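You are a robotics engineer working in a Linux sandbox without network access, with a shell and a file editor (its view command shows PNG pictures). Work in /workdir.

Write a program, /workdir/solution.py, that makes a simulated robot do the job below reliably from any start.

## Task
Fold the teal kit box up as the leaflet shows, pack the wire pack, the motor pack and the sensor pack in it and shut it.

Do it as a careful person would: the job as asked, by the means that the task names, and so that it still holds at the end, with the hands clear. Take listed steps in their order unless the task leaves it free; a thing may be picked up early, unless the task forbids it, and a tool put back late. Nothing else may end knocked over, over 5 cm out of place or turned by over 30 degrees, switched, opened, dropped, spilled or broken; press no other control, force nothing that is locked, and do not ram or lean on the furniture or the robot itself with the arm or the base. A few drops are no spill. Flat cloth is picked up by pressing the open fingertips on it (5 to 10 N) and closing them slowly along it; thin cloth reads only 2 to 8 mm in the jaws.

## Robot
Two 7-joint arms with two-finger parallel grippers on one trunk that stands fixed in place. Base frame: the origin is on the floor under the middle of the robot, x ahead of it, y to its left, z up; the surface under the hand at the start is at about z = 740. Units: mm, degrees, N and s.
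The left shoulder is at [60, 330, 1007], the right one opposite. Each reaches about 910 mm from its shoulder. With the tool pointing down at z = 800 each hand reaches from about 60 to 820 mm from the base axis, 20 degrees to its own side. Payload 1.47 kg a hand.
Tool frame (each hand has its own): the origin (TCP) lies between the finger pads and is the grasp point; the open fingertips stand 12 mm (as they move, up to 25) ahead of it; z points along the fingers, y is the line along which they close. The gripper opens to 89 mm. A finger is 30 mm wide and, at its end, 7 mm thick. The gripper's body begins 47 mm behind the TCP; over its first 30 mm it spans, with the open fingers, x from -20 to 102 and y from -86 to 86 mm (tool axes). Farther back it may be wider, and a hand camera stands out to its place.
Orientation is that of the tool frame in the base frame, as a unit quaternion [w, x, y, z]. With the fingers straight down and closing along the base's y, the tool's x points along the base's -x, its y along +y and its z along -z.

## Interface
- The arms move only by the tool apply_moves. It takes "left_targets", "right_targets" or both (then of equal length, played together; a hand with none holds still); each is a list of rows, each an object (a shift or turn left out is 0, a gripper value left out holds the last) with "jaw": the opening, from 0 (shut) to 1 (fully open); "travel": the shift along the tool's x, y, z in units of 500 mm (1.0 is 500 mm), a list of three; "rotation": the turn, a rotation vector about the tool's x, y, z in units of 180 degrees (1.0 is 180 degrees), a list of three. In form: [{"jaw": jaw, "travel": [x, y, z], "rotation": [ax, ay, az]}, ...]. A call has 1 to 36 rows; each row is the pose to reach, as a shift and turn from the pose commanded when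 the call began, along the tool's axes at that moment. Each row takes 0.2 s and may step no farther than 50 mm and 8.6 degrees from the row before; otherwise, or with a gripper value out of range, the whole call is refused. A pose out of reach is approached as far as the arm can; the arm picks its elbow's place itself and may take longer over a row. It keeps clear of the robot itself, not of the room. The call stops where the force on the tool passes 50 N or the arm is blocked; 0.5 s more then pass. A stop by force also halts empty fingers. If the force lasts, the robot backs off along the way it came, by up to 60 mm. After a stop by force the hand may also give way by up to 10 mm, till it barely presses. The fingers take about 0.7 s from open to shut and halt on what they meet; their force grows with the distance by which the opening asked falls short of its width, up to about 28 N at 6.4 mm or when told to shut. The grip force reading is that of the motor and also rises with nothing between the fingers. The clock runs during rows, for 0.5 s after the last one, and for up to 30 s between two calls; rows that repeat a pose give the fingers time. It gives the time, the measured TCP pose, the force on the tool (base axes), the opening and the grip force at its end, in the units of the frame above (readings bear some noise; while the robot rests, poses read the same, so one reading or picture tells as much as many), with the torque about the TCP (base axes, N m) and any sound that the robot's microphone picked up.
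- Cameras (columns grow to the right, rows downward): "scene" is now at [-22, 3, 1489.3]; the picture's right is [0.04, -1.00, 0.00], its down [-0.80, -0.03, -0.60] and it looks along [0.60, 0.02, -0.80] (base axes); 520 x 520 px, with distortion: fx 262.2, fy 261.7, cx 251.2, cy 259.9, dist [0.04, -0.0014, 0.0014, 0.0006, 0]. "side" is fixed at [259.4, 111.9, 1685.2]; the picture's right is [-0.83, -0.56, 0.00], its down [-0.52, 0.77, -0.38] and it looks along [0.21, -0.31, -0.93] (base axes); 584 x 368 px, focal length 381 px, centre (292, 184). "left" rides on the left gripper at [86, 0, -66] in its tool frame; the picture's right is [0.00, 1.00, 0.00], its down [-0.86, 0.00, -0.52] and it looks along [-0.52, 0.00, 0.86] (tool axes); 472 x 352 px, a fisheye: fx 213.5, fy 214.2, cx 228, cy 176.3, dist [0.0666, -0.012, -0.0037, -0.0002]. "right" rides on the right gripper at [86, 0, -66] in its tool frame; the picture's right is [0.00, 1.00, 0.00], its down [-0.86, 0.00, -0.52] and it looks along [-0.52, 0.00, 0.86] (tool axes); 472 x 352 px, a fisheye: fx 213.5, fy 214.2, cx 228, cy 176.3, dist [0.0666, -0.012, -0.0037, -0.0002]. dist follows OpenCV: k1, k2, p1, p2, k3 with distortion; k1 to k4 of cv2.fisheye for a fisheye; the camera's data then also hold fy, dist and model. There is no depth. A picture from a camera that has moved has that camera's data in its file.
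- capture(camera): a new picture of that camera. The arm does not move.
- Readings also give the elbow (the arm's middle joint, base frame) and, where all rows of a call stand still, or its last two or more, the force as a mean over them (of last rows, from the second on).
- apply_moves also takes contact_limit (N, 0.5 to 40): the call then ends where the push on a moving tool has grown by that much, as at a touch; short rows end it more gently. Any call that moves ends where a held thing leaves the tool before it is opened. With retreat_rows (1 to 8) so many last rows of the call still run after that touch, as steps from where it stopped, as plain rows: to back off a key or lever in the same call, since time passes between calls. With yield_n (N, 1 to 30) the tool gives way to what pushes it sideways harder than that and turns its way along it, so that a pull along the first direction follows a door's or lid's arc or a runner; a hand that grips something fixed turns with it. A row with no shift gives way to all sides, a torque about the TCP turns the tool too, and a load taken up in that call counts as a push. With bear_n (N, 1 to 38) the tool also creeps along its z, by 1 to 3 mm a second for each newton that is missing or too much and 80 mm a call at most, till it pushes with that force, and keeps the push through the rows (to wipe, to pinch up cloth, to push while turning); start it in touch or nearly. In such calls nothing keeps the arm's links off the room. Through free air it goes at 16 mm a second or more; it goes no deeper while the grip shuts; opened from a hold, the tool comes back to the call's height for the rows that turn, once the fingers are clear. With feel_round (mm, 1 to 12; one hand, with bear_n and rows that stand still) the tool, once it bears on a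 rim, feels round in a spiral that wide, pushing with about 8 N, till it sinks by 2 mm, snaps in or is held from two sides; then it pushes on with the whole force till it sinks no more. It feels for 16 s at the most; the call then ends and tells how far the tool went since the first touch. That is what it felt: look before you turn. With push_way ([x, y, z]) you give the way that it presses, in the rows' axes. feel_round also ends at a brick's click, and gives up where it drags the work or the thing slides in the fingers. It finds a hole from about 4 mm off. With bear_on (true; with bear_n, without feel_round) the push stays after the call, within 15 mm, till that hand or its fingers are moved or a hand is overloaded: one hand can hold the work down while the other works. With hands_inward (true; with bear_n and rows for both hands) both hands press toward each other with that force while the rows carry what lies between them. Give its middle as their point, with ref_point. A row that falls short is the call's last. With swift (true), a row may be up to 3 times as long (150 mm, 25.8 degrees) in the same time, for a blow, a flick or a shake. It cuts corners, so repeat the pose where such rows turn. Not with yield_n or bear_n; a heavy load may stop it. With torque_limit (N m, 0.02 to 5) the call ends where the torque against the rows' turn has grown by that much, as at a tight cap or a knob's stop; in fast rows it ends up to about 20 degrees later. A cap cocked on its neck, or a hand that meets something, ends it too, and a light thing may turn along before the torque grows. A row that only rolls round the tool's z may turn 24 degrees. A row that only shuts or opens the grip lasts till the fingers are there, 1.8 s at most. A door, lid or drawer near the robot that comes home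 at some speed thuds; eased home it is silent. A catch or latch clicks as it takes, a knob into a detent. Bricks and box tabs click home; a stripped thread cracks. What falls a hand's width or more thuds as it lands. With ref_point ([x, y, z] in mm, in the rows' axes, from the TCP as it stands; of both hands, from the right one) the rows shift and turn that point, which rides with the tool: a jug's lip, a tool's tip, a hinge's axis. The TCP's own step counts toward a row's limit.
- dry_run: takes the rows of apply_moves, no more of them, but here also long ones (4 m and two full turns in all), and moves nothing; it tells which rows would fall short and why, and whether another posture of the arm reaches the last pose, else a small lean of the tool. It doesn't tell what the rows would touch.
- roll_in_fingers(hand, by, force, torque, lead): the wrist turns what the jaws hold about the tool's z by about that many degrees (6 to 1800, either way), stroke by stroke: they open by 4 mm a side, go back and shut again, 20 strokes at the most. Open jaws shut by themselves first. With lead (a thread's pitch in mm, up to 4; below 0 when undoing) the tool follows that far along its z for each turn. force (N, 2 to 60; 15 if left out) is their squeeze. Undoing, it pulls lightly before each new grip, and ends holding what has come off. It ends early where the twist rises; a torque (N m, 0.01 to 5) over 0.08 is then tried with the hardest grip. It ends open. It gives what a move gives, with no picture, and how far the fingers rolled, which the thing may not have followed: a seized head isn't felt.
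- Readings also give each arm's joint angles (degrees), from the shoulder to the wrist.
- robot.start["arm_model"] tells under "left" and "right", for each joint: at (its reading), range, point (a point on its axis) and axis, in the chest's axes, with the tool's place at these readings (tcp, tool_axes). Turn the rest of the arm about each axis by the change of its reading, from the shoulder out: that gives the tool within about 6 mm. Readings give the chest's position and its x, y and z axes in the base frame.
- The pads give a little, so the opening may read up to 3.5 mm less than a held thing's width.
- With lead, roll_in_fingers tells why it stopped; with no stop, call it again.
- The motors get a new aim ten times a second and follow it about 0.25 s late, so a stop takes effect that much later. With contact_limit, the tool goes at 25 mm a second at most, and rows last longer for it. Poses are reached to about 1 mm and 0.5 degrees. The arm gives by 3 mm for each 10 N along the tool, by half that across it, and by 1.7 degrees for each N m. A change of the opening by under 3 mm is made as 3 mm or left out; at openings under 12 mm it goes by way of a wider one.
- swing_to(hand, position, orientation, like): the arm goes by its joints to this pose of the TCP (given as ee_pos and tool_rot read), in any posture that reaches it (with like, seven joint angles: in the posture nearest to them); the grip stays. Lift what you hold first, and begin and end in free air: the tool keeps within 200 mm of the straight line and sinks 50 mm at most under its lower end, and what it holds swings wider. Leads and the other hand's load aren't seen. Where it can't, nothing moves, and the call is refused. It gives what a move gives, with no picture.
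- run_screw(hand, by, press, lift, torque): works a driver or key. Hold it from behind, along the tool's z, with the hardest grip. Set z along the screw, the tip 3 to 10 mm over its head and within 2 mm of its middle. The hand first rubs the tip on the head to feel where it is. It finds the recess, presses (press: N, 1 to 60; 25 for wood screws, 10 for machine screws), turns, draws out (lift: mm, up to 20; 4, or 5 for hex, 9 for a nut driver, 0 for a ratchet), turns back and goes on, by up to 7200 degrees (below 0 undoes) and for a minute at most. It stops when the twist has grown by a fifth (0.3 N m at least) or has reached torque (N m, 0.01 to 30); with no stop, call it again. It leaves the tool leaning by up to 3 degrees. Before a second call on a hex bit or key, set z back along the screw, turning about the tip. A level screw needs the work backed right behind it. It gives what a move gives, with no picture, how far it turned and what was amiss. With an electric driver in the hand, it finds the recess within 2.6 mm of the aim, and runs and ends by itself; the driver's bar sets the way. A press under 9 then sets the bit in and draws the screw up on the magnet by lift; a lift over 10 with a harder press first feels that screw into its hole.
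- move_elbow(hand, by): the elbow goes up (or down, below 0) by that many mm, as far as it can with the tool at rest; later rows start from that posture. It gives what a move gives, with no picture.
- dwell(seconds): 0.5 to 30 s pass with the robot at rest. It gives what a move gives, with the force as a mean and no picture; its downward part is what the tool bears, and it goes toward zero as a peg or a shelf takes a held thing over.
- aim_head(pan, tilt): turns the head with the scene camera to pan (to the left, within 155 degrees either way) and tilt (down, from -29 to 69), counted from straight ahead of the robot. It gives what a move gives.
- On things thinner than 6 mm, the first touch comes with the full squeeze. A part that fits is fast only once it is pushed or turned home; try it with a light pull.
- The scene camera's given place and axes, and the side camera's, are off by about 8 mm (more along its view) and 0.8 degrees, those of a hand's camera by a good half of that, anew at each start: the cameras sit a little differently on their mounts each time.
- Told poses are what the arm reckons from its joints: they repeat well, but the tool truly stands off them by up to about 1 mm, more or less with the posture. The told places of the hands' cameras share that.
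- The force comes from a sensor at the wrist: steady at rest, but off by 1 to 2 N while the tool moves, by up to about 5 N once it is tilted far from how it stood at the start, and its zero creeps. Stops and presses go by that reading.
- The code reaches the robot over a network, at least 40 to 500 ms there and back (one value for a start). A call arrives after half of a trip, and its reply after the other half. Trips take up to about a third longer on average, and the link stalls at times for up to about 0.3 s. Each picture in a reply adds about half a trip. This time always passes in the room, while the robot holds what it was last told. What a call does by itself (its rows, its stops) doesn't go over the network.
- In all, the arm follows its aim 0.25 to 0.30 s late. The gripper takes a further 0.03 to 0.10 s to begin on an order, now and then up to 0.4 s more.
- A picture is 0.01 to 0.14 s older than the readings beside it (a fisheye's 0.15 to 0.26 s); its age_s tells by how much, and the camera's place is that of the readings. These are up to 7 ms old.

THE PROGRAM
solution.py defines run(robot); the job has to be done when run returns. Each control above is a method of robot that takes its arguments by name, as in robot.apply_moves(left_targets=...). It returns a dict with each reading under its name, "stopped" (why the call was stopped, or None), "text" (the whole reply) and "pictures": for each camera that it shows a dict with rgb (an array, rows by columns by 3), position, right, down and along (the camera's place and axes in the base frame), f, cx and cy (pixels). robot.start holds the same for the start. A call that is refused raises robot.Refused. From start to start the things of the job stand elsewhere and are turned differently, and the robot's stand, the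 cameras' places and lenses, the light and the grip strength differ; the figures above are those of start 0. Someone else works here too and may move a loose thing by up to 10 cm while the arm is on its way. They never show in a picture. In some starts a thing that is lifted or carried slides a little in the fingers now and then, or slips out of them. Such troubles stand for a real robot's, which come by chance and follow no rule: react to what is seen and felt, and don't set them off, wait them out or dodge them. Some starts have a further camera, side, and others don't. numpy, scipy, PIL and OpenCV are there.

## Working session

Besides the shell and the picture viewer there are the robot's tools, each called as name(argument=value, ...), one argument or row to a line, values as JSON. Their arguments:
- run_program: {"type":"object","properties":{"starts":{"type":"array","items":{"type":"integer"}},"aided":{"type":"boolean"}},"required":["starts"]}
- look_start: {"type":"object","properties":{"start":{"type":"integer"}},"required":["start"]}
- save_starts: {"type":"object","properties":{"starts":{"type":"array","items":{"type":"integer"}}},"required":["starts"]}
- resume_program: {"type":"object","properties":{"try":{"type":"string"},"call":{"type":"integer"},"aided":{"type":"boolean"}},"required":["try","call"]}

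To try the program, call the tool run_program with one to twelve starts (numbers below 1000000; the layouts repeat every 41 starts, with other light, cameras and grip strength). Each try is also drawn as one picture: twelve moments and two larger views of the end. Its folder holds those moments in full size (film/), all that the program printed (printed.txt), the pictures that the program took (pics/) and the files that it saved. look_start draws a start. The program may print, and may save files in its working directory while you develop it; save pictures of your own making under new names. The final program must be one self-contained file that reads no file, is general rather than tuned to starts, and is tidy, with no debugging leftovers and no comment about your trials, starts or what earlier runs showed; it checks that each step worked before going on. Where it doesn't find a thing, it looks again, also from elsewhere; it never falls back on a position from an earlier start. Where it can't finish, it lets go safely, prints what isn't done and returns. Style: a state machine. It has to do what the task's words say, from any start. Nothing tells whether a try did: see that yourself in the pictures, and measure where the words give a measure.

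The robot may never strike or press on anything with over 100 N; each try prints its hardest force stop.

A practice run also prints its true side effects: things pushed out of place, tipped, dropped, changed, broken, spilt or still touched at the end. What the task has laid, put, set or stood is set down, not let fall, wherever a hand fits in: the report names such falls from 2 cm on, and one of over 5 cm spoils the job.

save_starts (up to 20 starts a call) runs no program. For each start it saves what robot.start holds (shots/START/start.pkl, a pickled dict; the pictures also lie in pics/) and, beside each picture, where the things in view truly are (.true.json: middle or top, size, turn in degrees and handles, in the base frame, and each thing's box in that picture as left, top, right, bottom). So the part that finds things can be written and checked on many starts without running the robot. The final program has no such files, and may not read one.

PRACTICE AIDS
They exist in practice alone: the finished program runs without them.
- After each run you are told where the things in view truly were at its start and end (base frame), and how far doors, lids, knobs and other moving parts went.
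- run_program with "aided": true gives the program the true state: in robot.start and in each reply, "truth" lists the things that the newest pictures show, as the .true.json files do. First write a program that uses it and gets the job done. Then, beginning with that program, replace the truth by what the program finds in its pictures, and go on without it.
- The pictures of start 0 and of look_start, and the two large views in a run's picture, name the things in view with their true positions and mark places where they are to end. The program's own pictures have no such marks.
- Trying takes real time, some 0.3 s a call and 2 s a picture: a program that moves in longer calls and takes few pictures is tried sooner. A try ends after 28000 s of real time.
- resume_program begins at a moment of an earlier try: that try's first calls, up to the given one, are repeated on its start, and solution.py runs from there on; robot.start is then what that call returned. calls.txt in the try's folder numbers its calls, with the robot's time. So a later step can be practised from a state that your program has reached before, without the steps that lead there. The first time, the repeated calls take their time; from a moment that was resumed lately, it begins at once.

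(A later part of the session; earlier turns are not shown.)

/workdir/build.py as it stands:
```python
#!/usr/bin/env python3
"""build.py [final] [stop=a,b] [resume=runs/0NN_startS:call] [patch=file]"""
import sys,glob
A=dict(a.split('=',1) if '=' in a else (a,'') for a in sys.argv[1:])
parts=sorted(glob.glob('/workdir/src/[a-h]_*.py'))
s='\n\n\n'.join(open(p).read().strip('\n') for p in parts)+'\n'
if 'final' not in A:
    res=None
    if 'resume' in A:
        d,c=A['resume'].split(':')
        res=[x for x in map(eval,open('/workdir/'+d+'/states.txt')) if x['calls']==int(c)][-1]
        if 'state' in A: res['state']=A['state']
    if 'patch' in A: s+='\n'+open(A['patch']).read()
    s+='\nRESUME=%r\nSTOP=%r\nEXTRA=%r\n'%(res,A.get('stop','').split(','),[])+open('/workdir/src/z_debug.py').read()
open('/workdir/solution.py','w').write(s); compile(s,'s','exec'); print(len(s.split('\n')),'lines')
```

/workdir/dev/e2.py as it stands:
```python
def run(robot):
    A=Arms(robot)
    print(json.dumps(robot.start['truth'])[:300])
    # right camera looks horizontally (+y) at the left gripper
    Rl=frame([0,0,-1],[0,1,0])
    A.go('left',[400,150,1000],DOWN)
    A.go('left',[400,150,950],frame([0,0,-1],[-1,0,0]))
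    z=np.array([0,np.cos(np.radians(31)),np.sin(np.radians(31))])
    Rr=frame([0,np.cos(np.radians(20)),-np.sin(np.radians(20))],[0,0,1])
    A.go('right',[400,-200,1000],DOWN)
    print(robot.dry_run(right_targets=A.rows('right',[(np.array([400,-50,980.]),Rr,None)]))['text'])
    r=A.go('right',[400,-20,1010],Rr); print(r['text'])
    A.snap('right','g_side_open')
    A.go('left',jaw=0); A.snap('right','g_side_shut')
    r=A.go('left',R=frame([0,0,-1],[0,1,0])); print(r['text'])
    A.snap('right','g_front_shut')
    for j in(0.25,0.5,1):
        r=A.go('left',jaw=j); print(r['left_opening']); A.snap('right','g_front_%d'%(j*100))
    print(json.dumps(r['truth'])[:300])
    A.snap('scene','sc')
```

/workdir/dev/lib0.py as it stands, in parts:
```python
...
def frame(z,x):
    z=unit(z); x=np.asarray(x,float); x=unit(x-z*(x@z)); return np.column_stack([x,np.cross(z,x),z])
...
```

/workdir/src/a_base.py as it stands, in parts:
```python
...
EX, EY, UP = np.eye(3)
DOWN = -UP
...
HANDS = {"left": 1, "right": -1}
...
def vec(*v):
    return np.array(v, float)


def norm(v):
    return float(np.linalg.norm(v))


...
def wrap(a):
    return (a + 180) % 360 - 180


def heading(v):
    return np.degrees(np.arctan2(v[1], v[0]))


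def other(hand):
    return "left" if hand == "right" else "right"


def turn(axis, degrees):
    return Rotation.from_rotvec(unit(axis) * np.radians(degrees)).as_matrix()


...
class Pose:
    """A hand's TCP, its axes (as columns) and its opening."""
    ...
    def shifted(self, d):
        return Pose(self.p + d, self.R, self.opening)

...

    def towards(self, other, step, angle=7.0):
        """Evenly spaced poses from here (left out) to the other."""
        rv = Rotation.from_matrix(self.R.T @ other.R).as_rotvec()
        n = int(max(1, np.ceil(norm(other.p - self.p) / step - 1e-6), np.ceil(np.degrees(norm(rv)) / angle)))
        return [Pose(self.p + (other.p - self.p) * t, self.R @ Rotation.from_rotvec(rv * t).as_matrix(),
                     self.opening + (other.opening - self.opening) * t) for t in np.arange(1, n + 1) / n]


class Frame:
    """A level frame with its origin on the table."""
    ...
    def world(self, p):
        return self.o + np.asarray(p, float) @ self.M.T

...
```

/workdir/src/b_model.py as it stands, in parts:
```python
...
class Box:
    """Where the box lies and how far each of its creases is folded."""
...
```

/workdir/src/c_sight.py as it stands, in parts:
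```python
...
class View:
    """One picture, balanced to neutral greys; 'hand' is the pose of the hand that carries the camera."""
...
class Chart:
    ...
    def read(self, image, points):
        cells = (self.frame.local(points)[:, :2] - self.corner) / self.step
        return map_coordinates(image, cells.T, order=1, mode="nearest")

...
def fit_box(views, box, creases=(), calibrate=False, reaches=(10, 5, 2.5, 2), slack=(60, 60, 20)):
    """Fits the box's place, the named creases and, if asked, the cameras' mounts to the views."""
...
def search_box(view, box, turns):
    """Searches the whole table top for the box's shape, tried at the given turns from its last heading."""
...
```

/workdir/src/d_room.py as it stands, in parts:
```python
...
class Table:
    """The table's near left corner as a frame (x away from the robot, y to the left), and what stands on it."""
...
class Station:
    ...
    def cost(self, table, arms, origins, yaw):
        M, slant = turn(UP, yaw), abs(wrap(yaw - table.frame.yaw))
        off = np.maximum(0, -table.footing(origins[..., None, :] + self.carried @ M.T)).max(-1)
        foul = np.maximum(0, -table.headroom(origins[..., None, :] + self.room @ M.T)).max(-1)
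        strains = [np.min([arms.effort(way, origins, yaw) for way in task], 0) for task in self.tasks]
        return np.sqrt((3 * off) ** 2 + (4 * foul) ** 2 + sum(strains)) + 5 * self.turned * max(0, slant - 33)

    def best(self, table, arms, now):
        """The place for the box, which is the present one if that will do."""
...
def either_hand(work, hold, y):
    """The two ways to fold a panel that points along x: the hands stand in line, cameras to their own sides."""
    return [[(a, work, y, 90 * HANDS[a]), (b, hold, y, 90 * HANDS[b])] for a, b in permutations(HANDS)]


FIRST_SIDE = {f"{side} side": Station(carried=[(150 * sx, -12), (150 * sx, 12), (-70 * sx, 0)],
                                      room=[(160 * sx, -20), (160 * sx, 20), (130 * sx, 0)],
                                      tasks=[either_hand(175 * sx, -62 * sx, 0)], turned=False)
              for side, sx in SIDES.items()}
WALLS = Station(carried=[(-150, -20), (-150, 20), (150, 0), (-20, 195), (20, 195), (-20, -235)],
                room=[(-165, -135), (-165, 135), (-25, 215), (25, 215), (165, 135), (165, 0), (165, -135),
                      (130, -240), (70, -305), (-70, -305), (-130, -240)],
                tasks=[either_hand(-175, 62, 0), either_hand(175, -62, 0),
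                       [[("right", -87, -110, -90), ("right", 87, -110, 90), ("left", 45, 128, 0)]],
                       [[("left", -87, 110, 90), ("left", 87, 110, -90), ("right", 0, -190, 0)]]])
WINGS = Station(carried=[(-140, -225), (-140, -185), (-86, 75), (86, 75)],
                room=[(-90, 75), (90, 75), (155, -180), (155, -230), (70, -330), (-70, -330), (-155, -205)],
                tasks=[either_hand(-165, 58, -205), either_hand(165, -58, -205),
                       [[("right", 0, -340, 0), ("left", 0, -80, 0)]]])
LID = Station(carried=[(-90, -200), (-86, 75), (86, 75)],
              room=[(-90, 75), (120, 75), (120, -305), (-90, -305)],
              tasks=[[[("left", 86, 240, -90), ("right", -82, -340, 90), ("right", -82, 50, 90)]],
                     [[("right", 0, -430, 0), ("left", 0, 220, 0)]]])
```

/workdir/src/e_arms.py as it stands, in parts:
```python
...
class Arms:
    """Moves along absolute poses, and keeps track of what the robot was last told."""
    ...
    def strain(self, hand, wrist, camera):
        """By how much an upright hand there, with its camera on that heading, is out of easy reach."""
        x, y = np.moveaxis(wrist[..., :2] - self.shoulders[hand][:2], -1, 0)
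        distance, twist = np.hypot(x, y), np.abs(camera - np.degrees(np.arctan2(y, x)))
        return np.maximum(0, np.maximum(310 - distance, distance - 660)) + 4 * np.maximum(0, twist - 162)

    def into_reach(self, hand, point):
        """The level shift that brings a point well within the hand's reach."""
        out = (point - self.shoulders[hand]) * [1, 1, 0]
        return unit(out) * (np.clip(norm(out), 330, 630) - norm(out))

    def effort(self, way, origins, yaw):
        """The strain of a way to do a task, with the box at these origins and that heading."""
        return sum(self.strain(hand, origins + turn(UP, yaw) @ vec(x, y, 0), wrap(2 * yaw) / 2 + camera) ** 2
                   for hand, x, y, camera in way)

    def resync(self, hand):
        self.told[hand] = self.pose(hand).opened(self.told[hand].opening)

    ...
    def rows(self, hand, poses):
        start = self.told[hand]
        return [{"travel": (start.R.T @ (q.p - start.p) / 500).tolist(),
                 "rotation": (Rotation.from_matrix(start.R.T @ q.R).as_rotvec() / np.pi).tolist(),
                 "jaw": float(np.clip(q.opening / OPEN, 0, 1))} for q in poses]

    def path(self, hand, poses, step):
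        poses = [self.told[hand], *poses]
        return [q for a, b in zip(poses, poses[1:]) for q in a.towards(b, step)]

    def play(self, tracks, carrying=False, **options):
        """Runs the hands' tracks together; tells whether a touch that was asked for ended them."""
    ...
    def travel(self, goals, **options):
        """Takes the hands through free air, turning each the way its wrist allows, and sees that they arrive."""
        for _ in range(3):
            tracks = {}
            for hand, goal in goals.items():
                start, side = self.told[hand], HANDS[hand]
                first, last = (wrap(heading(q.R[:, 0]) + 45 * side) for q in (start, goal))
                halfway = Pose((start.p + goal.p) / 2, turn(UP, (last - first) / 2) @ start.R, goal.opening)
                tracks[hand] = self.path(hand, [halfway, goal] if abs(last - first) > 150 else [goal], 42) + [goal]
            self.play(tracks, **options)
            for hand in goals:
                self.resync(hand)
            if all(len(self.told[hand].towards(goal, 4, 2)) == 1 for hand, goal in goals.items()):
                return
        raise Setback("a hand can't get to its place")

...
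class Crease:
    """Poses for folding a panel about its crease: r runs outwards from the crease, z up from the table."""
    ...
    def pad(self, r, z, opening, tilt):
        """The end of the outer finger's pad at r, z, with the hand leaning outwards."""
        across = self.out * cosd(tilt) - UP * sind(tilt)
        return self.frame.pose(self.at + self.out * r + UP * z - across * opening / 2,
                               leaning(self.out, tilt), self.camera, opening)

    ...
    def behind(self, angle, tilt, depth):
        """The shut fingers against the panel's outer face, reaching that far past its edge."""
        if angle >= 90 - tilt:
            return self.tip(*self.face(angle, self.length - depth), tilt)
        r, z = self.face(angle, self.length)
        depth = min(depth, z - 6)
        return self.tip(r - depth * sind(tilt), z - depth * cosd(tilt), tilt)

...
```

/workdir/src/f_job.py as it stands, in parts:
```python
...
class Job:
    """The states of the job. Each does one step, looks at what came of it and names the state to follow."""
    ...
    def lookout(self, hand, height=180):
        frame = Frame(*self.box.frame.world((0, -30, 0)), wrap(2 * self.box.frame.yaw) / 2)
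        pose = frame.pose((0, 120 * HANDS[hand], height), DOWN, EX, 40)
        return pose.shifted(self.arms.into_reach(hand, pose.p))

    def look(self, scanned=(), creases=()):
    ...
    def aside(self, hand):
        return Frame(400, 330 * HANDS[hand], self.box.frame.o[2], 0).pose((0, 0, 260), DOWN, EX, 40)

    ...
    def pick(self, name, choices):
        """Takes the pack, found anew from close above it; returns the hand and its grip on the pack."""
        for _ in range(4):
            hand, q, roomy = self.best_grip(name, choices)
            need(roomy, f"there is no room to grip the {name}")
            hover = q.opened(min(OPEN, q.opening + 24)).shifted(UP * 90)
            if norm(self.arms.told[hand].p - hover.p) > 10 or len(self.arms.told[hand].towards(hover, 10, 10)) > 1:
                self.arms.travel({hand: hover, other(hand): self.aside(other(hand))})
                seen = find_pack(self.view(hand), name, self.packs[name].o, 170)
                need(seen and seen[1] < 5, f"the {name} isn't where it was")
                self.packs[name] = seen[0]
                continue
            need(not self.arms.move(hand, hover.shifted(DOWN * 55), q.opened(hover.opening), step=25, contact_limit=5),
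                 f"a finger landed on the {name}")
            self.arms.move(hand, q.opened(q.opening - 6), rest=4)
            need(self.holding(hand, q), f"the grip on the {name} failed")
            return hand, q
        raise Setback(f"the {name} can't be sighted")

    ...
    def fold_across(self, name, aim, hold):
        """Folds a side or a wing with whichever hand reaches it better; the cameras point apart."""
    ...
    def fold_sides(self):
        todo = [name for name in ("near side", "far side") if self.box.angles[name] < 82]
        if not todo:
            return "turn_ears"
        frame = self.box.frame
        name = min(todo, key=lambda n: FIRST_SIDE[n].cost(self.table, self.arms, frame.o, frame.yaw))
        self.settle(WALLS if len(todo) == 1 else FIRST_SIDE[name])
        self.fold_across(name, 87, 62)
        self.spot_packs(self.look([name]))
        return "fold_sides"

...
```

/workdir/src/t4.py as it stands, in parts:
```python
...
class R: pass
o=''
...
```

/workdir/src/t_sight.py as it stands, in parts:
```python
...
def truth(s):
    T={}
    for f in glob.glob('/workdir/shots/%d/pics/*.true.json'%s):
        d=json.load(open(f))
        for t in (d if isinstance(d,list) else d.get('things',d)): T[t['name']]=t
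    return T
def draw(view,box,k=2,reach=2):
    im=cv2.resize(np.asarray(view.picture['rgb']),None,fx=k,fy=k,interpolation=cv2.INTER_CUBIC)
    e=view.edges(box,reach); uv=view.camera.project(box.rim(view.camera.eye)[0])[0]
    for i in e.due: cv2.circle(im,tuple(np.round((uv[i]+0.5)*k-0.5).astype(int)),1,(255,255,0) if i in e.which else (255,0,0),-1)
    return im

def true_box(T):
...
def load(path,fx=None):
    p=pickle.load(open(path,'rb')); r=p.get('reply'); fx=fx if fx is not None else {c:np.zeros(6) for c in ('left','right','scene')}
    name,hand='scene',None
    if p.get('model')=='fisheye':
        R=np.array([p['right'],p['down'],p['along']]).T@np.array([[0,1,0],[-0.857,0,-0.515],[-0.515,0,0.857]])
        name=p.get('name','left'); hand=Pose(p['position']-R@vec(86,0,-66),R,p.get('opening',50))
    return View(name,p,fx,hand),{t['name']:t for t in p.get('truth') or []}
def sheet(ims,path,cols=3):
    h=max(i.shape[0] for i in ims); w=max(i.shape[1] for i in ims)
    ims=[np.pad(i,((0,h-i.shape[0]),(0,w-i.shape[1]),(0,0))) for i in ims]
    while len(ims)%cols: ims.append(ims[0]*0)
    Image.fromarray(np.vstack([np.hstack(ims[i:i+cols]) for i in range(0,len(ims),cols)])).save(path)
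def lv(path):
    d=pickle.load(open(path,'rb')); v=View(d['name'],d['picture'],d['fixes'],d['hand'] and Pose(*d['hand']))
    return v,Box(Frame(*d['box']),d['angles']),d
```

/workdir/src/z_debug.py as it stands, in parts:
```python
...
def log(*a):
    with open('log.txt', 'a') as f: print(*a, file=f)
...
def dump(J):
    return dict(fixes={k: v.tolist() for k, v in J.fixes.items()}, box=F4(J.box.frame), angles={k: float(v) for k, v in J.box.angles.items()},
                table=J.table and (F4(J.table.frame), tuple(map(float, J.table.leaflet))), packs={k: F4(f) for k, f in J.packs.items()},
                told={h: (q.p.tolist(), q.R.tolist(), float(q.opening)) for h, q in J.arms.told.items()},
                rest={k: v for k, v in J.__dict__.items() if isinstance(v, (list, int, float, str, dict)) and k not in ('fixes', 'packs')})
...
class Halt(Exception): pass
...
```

```bash
cd /workdir && cat > /tmp/a.py <<'E'
exec(open('/workdir/src/t_sight.py').read())
ims=[]
for r,ns in (('036_start19',(112,113)),('036_start27',(53,54))):
    for n in ns:
        v,b,d=lv('runs/%s/v%04d.pkl'%(r,n)); B=true_box(d['truth'])
        ims.append(draw(v,B,2))
sheet(ims,'/tmp/a.png',2)
E
python3 /tmp/a.py; grep -h "#1[4-9] \|#2[0-2] " runs/036_start13/trace.txt | cut -c1-150; grep -h "#2[4-9] \|#3[0-3] " runs/036_start1/trace.txt | cut -c1-150
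```

```text
#14 calibrate R(-5 -29 45) F(-0 -0 -0) o0 | b(4 -1 0) 
#15 calibrate R(-4 -29 3) F(-1 -0 1) o0 | b(4 -1 0) 
#16 calibrate R(-5 -29 153) F(0 -0 0) o0 | b(4 -1 0) 
#17 calibrate L(-30 25 197) F(-1 11 -0) o89 R(55 -60 260) F(1 -12 0) o38 | b(4 -1 0) 
#18 calibrate L(-30 25 198) F(-0 20 -2) o89 R(56 -58 260) F(-0 -21 2) o36 | b(4 -1 0) 
#19 calibrate L(-30 25 198) F(1 29 -3) o89 R(57 -58 260) F(-1 -29 3) o34 | b(4 -1 0) 
#20 recover L(-30 25 198) F(1 28 -3) o89 | b(4 -1 0) 
#21 recover R(57 -58 263) F(-2 -29 1) o34 | b(4 -1 0) 
#22 calibrate L(-34 39 188) F(-8 39 -13) o86 R(57 -48 247) F(8 -40 14) o50 | b(4 -1 0) 
#24 fold_sides L(-63 169 130) F(0 0 0) o46 R(62 -0 83) F(0 -0 0) o0 | b(1 -0 -0) 
#25 fold_sides R(61 1 8) F(0 -0 0) o0 | b(1 -0 -0) 
#26 fold_sides R(60 0 7) F(-0 0 0) o0 | b(1 -0 -0) 
#27 fold_sides R(60 1 3) F(-3 -0 15) o0 | b(1 -0 -0) 
#28 fold_sides R(60 1 3) F(-1 -1 24) o0 | b(1 -0 -0) 
#29 fold_sides R(60 1 3) F(1 0 29) o0 | b(1 -0 -0) 
#30 fold_sides R(60 1 3) F(-1 -1 34) o0 | b(1 -0 -0) 
#31 fold_sides L(-101 60 113) F(-0 0 0) o46 | b(1 -0 -0) 
#32 fold_sides L(-100 60 113) F(0 0 0) o46 | b(1 -0 -0) 
#33 fold_sides L(-100 60 112) F(0 -0 0) o46 | b(1 -0 -0) 
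```

View /tmp/a.png

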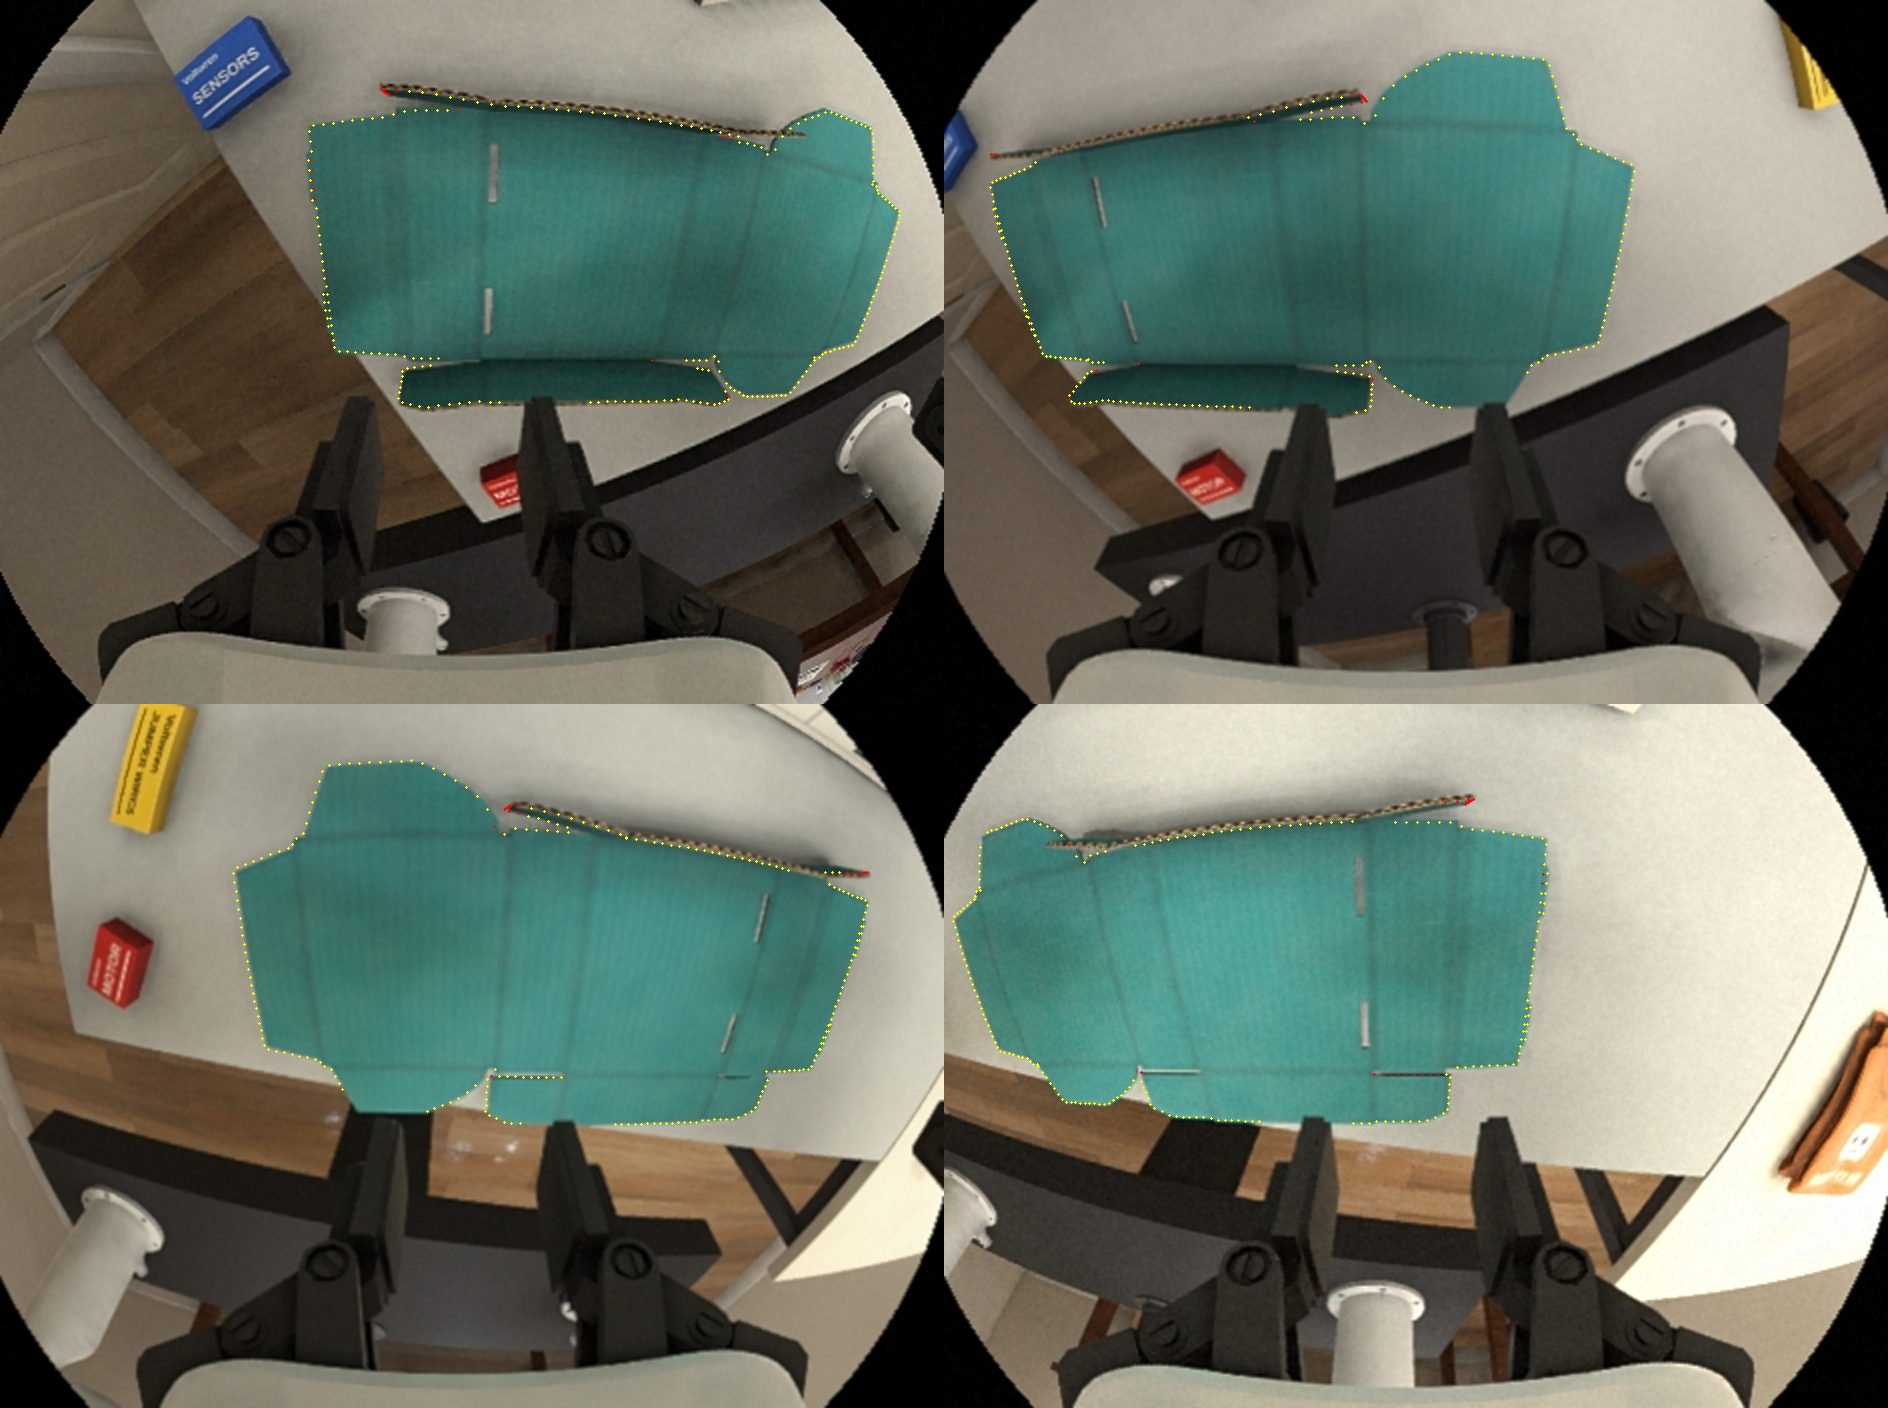

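```bash
cd /workdir && python3 - <<'E'
import re
def sub(f,a,b,n=1):
    s=open(f).read(); assert s.count(a)>=1,(f,a); open(f,'w').write(s.replace(a,b) if n==0 else s.replace(a,b,n))
sub('src/a_base.py','''    def towards(self, other, step, angle=7.0):
        """Evenly spaced poses from here (left out) to the other."""
        rv = Rotation.from_matrix(self.R.T @ other.R).as_rotvec()
        n = int(max(1, np.ceil(norm(other.p - self.p) / step - 1e-6), np.ceil(np.degrees(norm(rv)) / angle)))
        return [Pose(self.p + (other.p - self.p) * t, self.R @ Rotation.from_rotvec(rv * t).as_matrix(),
                     self.opening + (other.opening - self.opening) * t) for t in np.arange(1, n + 1) / n]
''','''    def swivel(self, goal):
        return Rotation.from_matrix(self.R.T @ goal.R).as_rotvec()

    def near(self, goal, distance, angle):
        return norm(goal.p - self.p) < distance and np.degrees(norm(self.swivel(goal))) < angle

    def between(self, goal, t):
        return Pose(self.p + (goal.p - self.p) * t, self.R @ Rotation.from_rotvec(self.swivel(goal) * t).as_matrix(),
                    self.opening + (goal.opening - self.opening) * t)

    def towards(self, goal, step, least=1):
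        """Evenly spaced poses from here (left out) to the goal."""
        n = int(np.ceil(max(least, norm(goal.p - self.p) / step - 1e-6, np.degrees(norm(self.swivel(goal))) / 7)))
        return [self.between(goal, t) for t in np.arange(1, n + 1) / n]
''')
sub('src/e_arms.py','''                 "rotation": (Rotation.from_matrix(start.R.T @ q.R).as_rotvec() / np.pi).tolist(),''','''                 "rotation": (start.swivel(q) / np.pi).tolist(),''')
sub('src/e_arms.py','''        """Takes the hands through free air, turning each the way its wrist allows, and sees that they arrive."""
        for _ in range(3):
            tracks = {}
            for hand, goal in goals.items():
                start, side = self.told[hand], HANDS[hand]
                first, last = (wrap(heading(q.R[:, 0]) + 45 * side) for q in (start, goal))
                halfway = Pose((start.p + goal.p) / 2, turn(UP, (last - first) / 2) @ start.R, goal.opening)
                tracks[hand] = self.path(hand, [halfway, goal] if abs(last - first) > 150 else [goal], 42) + [goal]
            self.play(tracks, **options)
            for hand in goals:
                self.resync(hand)
            if all(len(self.told[hand].towards(goal, 4, 2)) == 1 for hand, goal in goals.items()):
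                return
''','''        """Takes the hands through free air in step, turning each the way its wrist allows, and sees them arrive."""
        for _ in range(3):
            legs = {}
            for hand, goal in goals.items():
                start, halfway = self.told[hand], self.told[hand].between(goal, 0.5)
                first, last = (wrap(heading(q.R[:, 0]) + 35 * HANDS[hand]) for q in (start, goal))
                if abs(last - first) > 150:
                    halfway.R = turn(UP, (last - first) / 2) @ start.R
                legs[hand] = (start, halfway), (halfway, goal)
            n = max(len(a.towards(b, 42)) for pair in legs.values() for a, b in pair)
            self.play({hand: [q for a, b in pair for q in a.towards(b, 42, n)] + [goals[hand]]
                       for hand, pair in legs.items()}, **options)
            for hand in goals:
                self.resync(hand)
            if all(self.told[hand].near(goal, 4, 2) for hand, goal in goals.items()):
                return
''')
sub('src/e_arms.py','''        return sum(self.strain(hand, origins + turn(UP, yaw) @ vec(x, y, 0), wrap(2 * yaw) / 2 + camera) ** 2
                   for hand, x, y, camera in way)
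''','''        places = [(hand, origins + turn(UP, yaw) @ vec(x, y, 0), wrap(2 * yaw) / 2 + camera)
                  for hand, x, y, camera in way]
        return (sum(self.strain(*place) ** 2 for place in places)
                + sum(self.crowding(a[0], a[1], b[1]) ** 2 for a, b in permutations(places, 2) if a[0] != b[0]))

    def crowding(self, hand, wrist, intruder):
        """By how much the other hand's wrist comes too close under this arm."""
        arm, off = ((p - self.shoulders[hand])[..., :2] for p in (wrist, intruder))
        share = np.clip((arm * off).sum(-1) / (arm * arm).sum(-1), 0, 1)
        return 1.5 * np.maximum(0, 105 - np.linalg.norm(off - arm * share[..., None], axis=-1))
''')
sub('src/f_job.py','''        frame = Frame(*self.box.frame.world((0, -30, 0)), wrap(2 * self.box.frame.yaw) / 2)
        pose = frame.pose((0, 120 * HANDS[hand], height), DOWN, EX, 40)
        return pose.shifted(self.arms.into_reach(hand, pose.p))
''','''        """The hand's camera over the middle line of the box, at the hand's own end of it, looking inwards."""
        side, yaw = HANDS[hand], wrap(2 * self.box.frame.yaw) / 2
        eye = Frame(*self.box.frame.world((0, -35, 0)), yaw).world((0, 200 * side, 0))
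        pose = Frame(*eye, np.clip(yaw + 90 * side, -90, 90)).pose((-86, 0, height), DOWN, EX, 20)
        return pose.shifted(self.arms.into_reach(hand, pose.p))
''')
sub('src/f_job.py','''        return Frame(400, 330 * HANDS[hand], self.box.frame.o[2], 0).pose((0, 0, 260), DOWN, EX, 40)''',
'''        return Frame(380, 440 * HANDS[hand] - 100, self.box.frame.o[2], 0).pose((0, 0, 260), DOWN, EX, 40)''')
sub('src/f_job.py','''            if norm(self.arms.told[hand].p - hover.p) > 10 or len(self.arms.told[hand].towards(hover, 10, 10)) > 1:''','''            if not self.arms.told[hand].near(hover, 10, 10):''')
sub('src/f_job.py','self.fold_across(name, 87, 62)','self.fold_across(name, 89.5, 62)')
E
cat src/t4.py
```

```text
exec(open('/workdir/src/t_sight.py').read())
class R: pass
o=''
for s in (list(map(int,sys.argv[1:])) or range(41)):
    r=pickle.load(open('/workdir/shots/%d/start.pkl'%s,'rb')); T=truth(s); R.start=r; A=Arms(R)
    fx={c:np.zeros(6) for c in ('left','right','scene')}
    v=View('scene',r['pictures']['scene'],fx)
    b=search_box(v,Box(Frame(400,0,740,0)),range(0,360,5)); b=fit_box([v],b,reaches=(5,3,2))
    t=Table(v,b)
    if s==1: t.leaflet=(332,-716,-232)
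    f=b.frame; c=[S.cost(t,A,f.o,f.yaw) for S in FIRST_SIDE.values()]
    g=list(FIRST_SIDE.values())[int(np.argmin(c))].best(t,A,f)
    o+='%d:%.0f/%.0f%s  '%(s,*c,'' if g is f else str((g.o-f.o)[:2].round()))
print(o)
```

```bash
cd /workdir && cat > src/t4.py <<'E'
exec(open('/workdir/src/t_sight.py').read())
class R: pass
o=''
for s in (list(map(int,sys.argv[1:])) or range(41)):
    r=pickle.load(open('/workdir/shots/%d/start.pkl'%s,'rb')); T=truth(s); R.start=r; A=Arms(R)
    fx={c:np.zeros(6) for c in ('left','right','scene')}
    v=View('scene',r['pictures']['scene'],fx)
    b=search_box(v,Box(Frame(400,0,740,0)),range(0,360,5)); b=fit_box([v],b,reaches=(5,3,2))
    t=Table(v,b)
    if s==1: t.leaflet=(332,-716,-232)
    f=b.frame; c=[S.cost(t,A,f.o,f.yaw) for S in FIRST_SIDE.values()]
    g=list(FIRST_SIDE.values())[int(np.argmin(c))].best(t,A,f)
    o='%d (%.0f %.0f %.0f) T(%.0f %.0f): %.0f/%.0f%s'%(s,*f.o[:2],f.yaw,*t.frame.o[:2],*c,'' if g is f else str((g.o-f.o)[:2].round()))
    for S in (WALLS,WINGS,LID):
        h=S.best(t,A,g); o+=' | '+('' if h is g else '%.0f %.0f %.0f '%(*h.o[:2],h.yaw))+'c%.0f'%S.cost(t,A,h.o,h.yaw); g=h
    print(o)
E
time python3 src/t4.py
```

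```text
0 (391 -165 -2) T(272 191): 116/40[-33.  47.] | 437 -77 -5 c0 | 459 99 -8 c0 | 459 99 1 c0
1 (658 -90 14) T(260 38): 112/195[-97.  63.] | 514 12 30 c0 | 425 100 46 c25 | 475 23 34 c0
2 (340 -110 17) T(196 228): 99/11 | 376 3 -6 c0 | 371 108 0 c0 | 406 -167 0 c0
3 (396 -143 -5) T(186 199): 0/102 | 365 -3 -5 c3 | 373 112 -2 c0 | 403 -162 1 c0
4 (434 -17 6) T(246 361): 0/0 | c11 | 396 116 0 c0 | 436 131 0 c0
5 (344 -111 -5) T(175 317): 0/0 | 353 0 -0 c13 | 359 140 -0 c0 | 394 205 -0 c0
6 (353 -190 -5) T(194 193): 4/37 | 373 -9 1 c1 | 381 101 1 c0 | 420 -133 1 c0
7 (375 -108 -13) T(195 250): 0/18 | 380 20 -9 c0 | 365 125 0 c0 | 400 -175 0 c0
8 (391 -83 -13) T(199 359): 0/34 | 369 -1 0 c0 | 379 99 0 c0 | 414 174 0 c0
9 (421 -163 -3) T(312 261): 104/39[-25.  57.] | 467 -42 -1 c0 | 461 173 -1 c0 | c0
10 (419 -15 7) T(283 347): 43/0 | 443 -13 0 c0 | 433 167 0 c0 | c0
11 (388 -181 2) T(197 234): 40/54[ 5. 63.] | 376 -3 1 c0 | 380 102 1 c0 | 419 153 1 c0
12 (403 -112 -30) T(243 246): 0/0 | 418 -54 0 c0 | 393 111 0 c0 | 438 131 0 c0
13 (343 -271 -7) T(200 153): 61/84[-4. 69.] | 368 -53 -6 c37 | 365 62 -0 c9 | 394 -205 -4 c0
14 (474 -109 -22) T(281 252): 0/75 | 449 -74 -4 c0 | 433 171 2 c0 | c0
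15 (418 -104 -6) T(234 298): 0/5 | 404 -32 0 c0 | 384 103 0 c0 | 439 123 0 c0
16 (342 -106 22) T(193 245): 112/9 | 366 -2 -0 c1 | 377 93 -0 c0 | 410 -167 -0 c0
17 (413 -107 -29) T(241 291): 0/0 | 411 -44 0 c0 | 391 111 0 c0 | 436 131 0 c0
18 (390 -133 -16) T(218 283): 0/0 | 386 -10 0 c0 | 380 100 0 c0 | 430 140 0 c0
19 (391 -149 2) T(199 144): 19/33 | 439 -45 -28 c0 | 371 63 -2 c10 | 397 -166 2 c0
20 (492 -163 9) T(300 255): 35/103[-4. 49.] | 454 -48 -1 c0 | 448 167 -1 c0 | c0
21 (380 -261 22) T(233 137): 198/68[ 17. 102.] | 427 -56 -12 c0 | 459 33 -16 c0 | 421 -46 6 c0
22 (408 -79 3) T(239 300): 0/0 | c11 | 387 104 -0 c0 | 438 133 -0 c0
23 (464 -246 2) T(292 192): 104/115[ 13. 128.] | 457 -38 0 c0 | 477 92 -9 c0 | c10
24 (371 -147 -2) T(195 303): 0/24 | 370 -2 0 c0 | 375 98 0 c0 | 415 173 0 c0
25 (383 -61 -15) T(227 305): 0/0 | 392 -20 0 c0 | 377 95 0 c0 | 437 130 0 c0
26 (352 -141 -2) T(206 245): 7/13 | 375 1 -2 c0 | 378 96 -2 c0 | 424 154 -2 c0
27 (487 -196 -169) T(314 281): 115/61[ 3. 82.] | 483 -59 -4 c0 | 477 176 -2 c0 | c0
28 (407 -64 -19) T(234 349): 0/0 | 393 -19 -1 c0 | 380 96 -1 c0 | 440 135 -1 c0
29 (449 -155 27) T(301 255): 59/20 | 461 -35 0 c0 | 461 155 -3 c0 | c0
30 (332 -140 -8) T(184 302): 7/0 | 369 2 0 c0 | 379 97 0 c0 | 414 172 0 c0
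31 (489 -224 0) T(297 158): 84/98[-17. 102.] | 462 -62 -3 c0 | 502 48 -15 c0 | 502 48 0 c0
32 (353 -268 -11) T(229 122): 87/68[-19.  95.] | 444 -83 -21 c0 | 459 22 -15 c4 | 429 -128 0 c0
33 (425 -145 -28) T(273 333): 0/0 | 433 -47 0 c0 | 423 153 0 c0 | c0
34 (408 -177 2) T(231 134): 41/64[-8. 59.] | 429 -62 -14 c0 | 453 33 -14 c1 | 435 -97 1 c0
35 (412 -69 -12) T(273 295): 50/0 | 439 -37 1 c0 | 426 158 1 c0 | c0
36 (399 -189 -15) T(239 165): 0/3 | 409 -40 -3 c0 | 444 60 -12 c0 | 444 -90 0 c0
37 (426 -172 9) T(286 254): 82/58[-45.  46.] | 446 -46 0 c0 | 436 169 0 c0 | c0
38 (445 -132 8) T(294 244): 40/50[31. 29.] | 459 -29 1 c0 | 456 156 -2 c0 | c0
39 (412 -64 -5) T(244 363): 0/0 | c7 | 391 112 -0 c0 | 437 136 -0 c0
40 (418 -71 9) T(234 299): 14/0 | 419 -56 0 c0 | 384 104 0 c0 | 434 134 0 c0
real	2m3.365s
user	2m4.507s
sys	0m0.871s
```

```bash
cd /workdir && python3 - <<'E'
import pickle,numpy as np
r=pickle.load(open('shots/0/start.pkl','rb')); m=r['arm_model']['left']
print(np.round(m['point']),m['tcp'],m['range'])
E
grep -l dry_run dev/*.py | head -3; grep -h -A3 "dry_run" runs/0[0-3]*/printed.txt | head -5; sed -n 2,4p runs/036_start27/trace.txt | cut -c1-100;  grep "#2[4-9] \|#3[1-3] " runs/036_start27/trace.txt | cut -c1-100
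```

```text
[[ 60. 330.   0.]
 [ 60. 330.   0.]
 [ 34. 346. 291.]
 [ 79. 321. 297.]
 [382. 151. 246.]
 [382. 151. 246.]
 [448. 114. 149.]] [448.5, 114.1, -0.5] [[-175.0, 175.0], [-116.0, 118.0], [-175.0, 175.0], [-3.0, 181.0], [-175.0, 175.0], [-95.0, 178.0], [-175.0, 175.0]]
dev/e2.py
#5 survey L(6 -458 330) F(-0 0 0) o40 R(106 52 330) F(0 0 0) o40 | b(93 -189 -169) 
#7 calibrate L(-7 -528 260) F(0 -0 0) o40 R(7 -23 200) F(-0 0 -0) o89 | b(-8 -6 -1) 
#9 calibrate L(-8 -526 260) F(-0 -0 0) o40 R(8 -24 129) F(-0 0 0) o89 | b(-8 -6 -1) 
#24 fold_sides L(62 1 83) F(-0 -0 0) o0 R(-60 173 131) F(-0 0 0) o46 | b(-1 -2 -0) 
#25 fold_sides L(63 2 9) F(0 0 0) o0 | b(-1 -2 -0) 
#26 fold_sides L(63 1 7) F(-0 0 0) o0 | b(-1 -2 -0) 
#27 fold_sides L(63 0 3) F(1 -1 15) o0 | b(-1 -2 0) 
#28 fold_sides L(63 0 3) F(0 -1 25) o0 | b(-1 -2 0) 
#29 fold_sides L(63 1 3) F(0 0 32) o0 | b(-1 -2 0) 
#31 fold_sides R(-119 1 104) F(-0 0 0) o46 | b(-1 -2 0) 
#33 fold_sides R(-121 2 7) F(0 0 0) o46 | b(0 -1 0) 
```

```bash
cd /workdir && grep -B3 -A6 dry_run dev/e2.py | head -30; cat > dev/p_dry.py <<'E'
def _cal(self):
    A = self.arms
    A.travel({h: Frame(400, 200 * s, 740, 90 * s).pose((0, 0, 200), DOWN, EX, 20) for h, s in HANDS.items()})
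    def dry(tr):
        n = max(map(len, tr.values()))
        r = self.robot.r.dry_run(**{h + '_targets': A.rows(h, t + t[-1:] * (n - len(t))) for h, t in tr.items()})
        return r['text']
    out = {}
    for sx in (-1, 1):
        for worker in HANDS:
            log('side', sx, 'worker', worker)
            for x in (340, 390, 440, 490, 540):
                line = ''
                for y in (-260, -200, -140, -80, -20):
                    f = Frame(x, y, 740, 0); cam = EY * HANDS[worker]
                    c = Crease(f, (86.5 * sx, 0, 0), EX * sx, cam, 50.5)
                    stage = f.pose(vec(sx * 60, 0, 130) + cam * 170, DOWN, cam, 45)
                    spot = f.pose((-62 * sx, 0, 3), DOWN, -cam, 0)
                    t = dry({other(worker): [spot.shifted(UP * 80), spot], worker: [stage, stage, c.pad(56, 100, 45, 6), c.pad(56, 0, 45, 6), c.pad(15, 50, 45, 6), c.behind(90, 18, 12), c.behind(152, 20, 7)]})
                    out[sx, worker, x, y] = t
                    way = either_hand(175 * sx, -62 * sx, 0)[worker == 'right']
                    rows = ''.join(sorted(set(re.findall(r'row (\d)', t))))
                    line += ' %8s%s/%-4.0f' % (rows, 'A' if 'other arm' in t else ' ', np.sqrt(A.effort(way, f.o, 0)))
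                log(x, line)
    pickle.dump(out, open('dry.pkl', 'wb'))
    raise Halt()
Job.calibrate = _cal
E
./build.py patch=dev/p_dry.py
```

```text
    z=np.array([0,np.cos(np.radians(31)),np.sin(np.radians(31))])
    Rr=frame([0,np.cos(np.radians(20)),-np.sin(np.radians(20))],[0,0,1])
    A.go('right',[400,-200,1000],DOWN)
    print(robot.dry_run(right_targets=A.rows('right',[(np.array([400,-50,980.]),Rr,None)]))['text'])
    r=A.go('right',[400,-20,1010],Rr); print(r['text'])
    A.snap('right','g_side_open')
    A.go('left',jaw=0); A.snap('right','g_side_shut')
    r=A.go('left',R=frame([0,0,-1],[0,1,0])); print(r['text'])
    A.snap('right','g_front_shut')
    for j in(0.25,0.5,1):
1558 lines
```

run_program(
  starts=[22],
)

```text
start 22: the program ran to its end; ended at 27 s after 107 calls; force stops 0; side effects: none; picture: runs/037_start22/film.png
truly, at the start (base frame, mm): teal kit box middle [400.0, -81.0, 741.0], turned -177.0 degrees; wire pack middle [312.0, 132.0, 749.0], turned -173.0 degrees; teal kit box inside top [400.0, -83.0, 743.0], turned -177.0 degrees; motor pack middle [325.0, 207.0, 751.0], turned -143.0 degrees; sensor pack middle [463.0, 208.0, 749.0], turned 122.0 degrees; teal kit box back wall middle [405.0, -179.0, 741.0], turned to -0.0 degrees (shut 90.0, open 0.0); teal kit box left back ear middle [517.0, -173.0, 741.0], turned to 0.0 degrees (shut 90.0, open 0.0); teal kit box left side middle [512.0, -76.0, 741.0], turned to -0.0 degrees (shut 90.0, open 0.0); box leaflet middle [683.0, -178.0, 873.0], turned -90.0 degrees; teal kit box lid middle [409.0, -271.0, 741.0], turned to -0.0 degrees (shut 90.0, open 0.0); teal kit box front wall middle [395.0, 16.0, 741.0], turned to -0.0 degrees (shut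 90.0, open 0.0); teal kit box left lid wing middle [511.0, -269.0, 741.0], turned to 0.0 degrees (shut 90.0, open 0.0); teal kit box right back ear middle [293.0, -184.0, 741.0], turned to 0.0 degrees (shut 90.0, open 0.0); teal kit box right side middle [288.0, -87.0, 741.0], turned to -0.0 degrees (shut 90.0, open 0.0); teal kit box left front ear middle [507.0, 21.0, 741.0], turned to -0.0 degrees (shut 90.0, open 0.0); teal kit box wall top middle [394.0, 45.0, 741.0], turned to -0.0 degrees (shut 90.0, open 0.0)
truly, at the end (base frame, mm): teal kit box middle [400.0, -81.0, 741.0], turned -177.0 degrees; wire pack middle [312.0, 132.0, 749.0], turned -173.0 degrees; teal kit box inside top [400.0, -83.0, 743.0], turned -177.0 degrees; motor pack middle [325.0, 207.0, 751.0], turned -143.0 degrees; sensor pack middle [463.0, 208.0, 749.0], turned 122.0 degrees; teal kit box back wall middle [405.0, -179.0, 741.0], turned to -0.0 degrees (shut 90.0, open 0.0); teal kit box lid middle [409.0, -271.0, 741.0], turned to -0.0 degrees (shut 90.0, open 0.0); teal kit box right back ear middle [293.0, -184.0, 741.0], turned to 0.0 degrees (shut 90.0, open 0.0); teal kit box left back ear middle [517.0, -173.0, 741.0], turned to 0.0 degrees (shut 90.0, open 0.0); teal kit box right lid wing middle [309.0, -279.0, 741.0], turned to 0.0 degrees (shut 90.0, open 0.0); teal kit box inner wall middle [392.0, 73.0, 741.0], turned to -0.0 degrees (shut 90.0, open 0.0); teal kit box left lid wing middle [511.0, -269.0, 741.0], turned to 0.0 degrees (shut 90.0, open 0.0); teal kit box wall top middle [394.0, 45.0, 741.0], turned to -0.0 degrees (shut 90.0, open 0.0); teal kit box lid flap middle [414.0, -358.0, 741.0], turned to 0.0 degrees (shut 90.0, open 0.0); teal kit box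 right side middle [288.0, -87.0, 741.0], turned to -0.0 degrees (shut 90.0, open 0.0); teal kit box left side middle [512.0, -76.0, 741.0], turned to -0.0 degrees (shut 90.0, open 0.0)
truly, parts that move: teal kit box back wall turns from 90 (shut) to 0 (open) degrees: -0 at the start, -0 to -0 on the way, -0 at the end; teal kit box left back ear turns from 90 (shut) to 0 (open) degrees: 0 at the start, 0 to 0 on the way, 0 at the end; teal kit box left side turns from 90 (shut) to 0 (open) degrees: -0 at the start, -0 to -0 on the way, -0 at the end; teal kit box lid turns from 90 (shut) to 0 (open) degrees: -0 at the start, -0 to -0 on the way, -0 at the end; teal kit box front wall turns from 90 (shut) to 0 (open) degrees: -0 at the start, -0 to -0 on the way, -0 at the end; teal kit box left lid wing turns from 90 (shut) to 0 (open) degrees: 0 at the start, 0 to 0 on the way, 0 at the end; teal kit box right back ear turns from 90 (shut) to 0 (open) degrees: 0 at the start, 0 to 0 on the way, 0 at the end; teal kit box right side turns from 90 (shut) to 0 (open) degrees: -0 at the start, -0 to -0 on the way, -0 at the end
```

```bash
cd /workdir && ./L; python3 -c "
import pickle;o=pickle.load(open('runs/037_start22/dry.pkl','rb'))
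for k in [(-1,'left',390,-200),(-1,'right',390,-200),(1,'right',390,-200)]: print(k,o[k][:700])"
```

```text
== 037_start22
survey #0 0s
calibrate #6 12s
side -1 worker left
340         6A/92          5A/41            /22            /15            /5   
390         5A/96          5A/46            /3             /0             /0   
440         3A/102         5A/57            /17            /0             /0   
490         3A/108         5A/67            /30            /0             /0   
540         3A/112         3A/75            /40            /9             /0   
side -1 worker right
340         4 /185         4 /143           /93            /39            /0   
390         6 /148           /108           /65            /16            /0   
440         1 /122           /74            /31            /0             /0   
490         1 /118         1 /68            /21            /0             /0   
540         1 /141         1 /98            /58            /20            /0   
side 1 worker left
340         3 /118           /68            /21            /0             /0   
390         3 /121         6 /73            /30            /0             /0   
440         3 /150         3 /108         6 /67            /30            /0   
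490         3 /185         3 /144         3 /106         6 /71            /39  
540         3 /222         3 /183         3 /146         3 /113         3 /83  
side 1 worker right
340           /104           /60            /21            /0             /0   
390           /109           /69            /32            /0             /0   
440           /114           /77            /42            /12            /0   
490           /122           /83            /51            /22            /19  
540         1 /136           /90            /62            /51          6 /65  
END 16s cpu 0s 
(-1, 'left', 390, -200) left hand would fall short: row 5 (row 5: the arm would meet the other arm; short by 5.0 mm and 0.0 degrees; another posture of the arm reaches the last pose)
(-1, 'right', 390, -200) every row is in reach
(1, 'right', 390, -200) every row is in reach
```

```bash
cd /workdir && python3 - <<'E'
def sub(f,a,b,n=1):
    s=open(f).read(); assert s.count(a)>=1,(f,a); open(f,'w').write(s.replace(a,b) if n==0 else s.replace(a,b,n))
sub('src/e_arms.py','''                + sum(self.crowding(a[0], a[1], b[1]) ** 2 for a, b in permutations(places, 2) if a[0] != b[0]))''',
'''                + sum(self.crowding(hand, wrist, places[0][1]) ** 2 for hand, wrist, _ in places if hand != way[0][0]))''')
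sub('src/e_arms.py','''"""By how much the other hand's wrist comes too close under this arm."""''','''"""By how much the other hand, which rises as it works, comes too close under this arm."""''')
sub('src/e_arms.py','return 1.5 * np.maximum(0, 105 -','return 2 * np.maximum(0, 105 -')
sub('src/e_arms.py','np.maximum(0, np.maximum(310 - distance, distance - 660))','np.maximum(0, np.maximum(280 - distance, 1.5 * (distance - 670)))')
E
cat > /tmp/t4p.sh <<'E'
cd /workdir; for g in "0 1 2 3 4 5 6 7 8 9 10" "11 12 13 14 15 16 17 18 19 20" "21 22 23 24 25 26 27 28 29 30" "31 32 33 34 35 36 37 38 39 40"; do OMP_NUM_THREADS=1 python3 src/t4.py $g > /tmp/t4_${g%% *}.txt & done; wait; cat /tmp/t4_0.txt /tmp/t4_11.txt /tmp/t4_21.txt /tmp/t4_31.txt
E
nproc; bash /tmp/t4p.sh | awk '/\[/ || /c[1-9][0-9]/'
```

```text
2
1 (658 -90 14) T(260 38): 153/225[-94.  53.] | 525 2 30 c0 | 425 100 46 c21 | 464 61 36 c0
4 (434 -17 6) T(246 361): 0/0 | c11 | 446 61 0 c0 | c0
21 (380 -261 22) T(233 137): 175/65[ 0. 70.] | 422 -101 -10 c0 | 411 58 14 c0 | 411 58 6 c0
```

```bash
cd /workdir && ./build.py
```

```text
1530 lines
```

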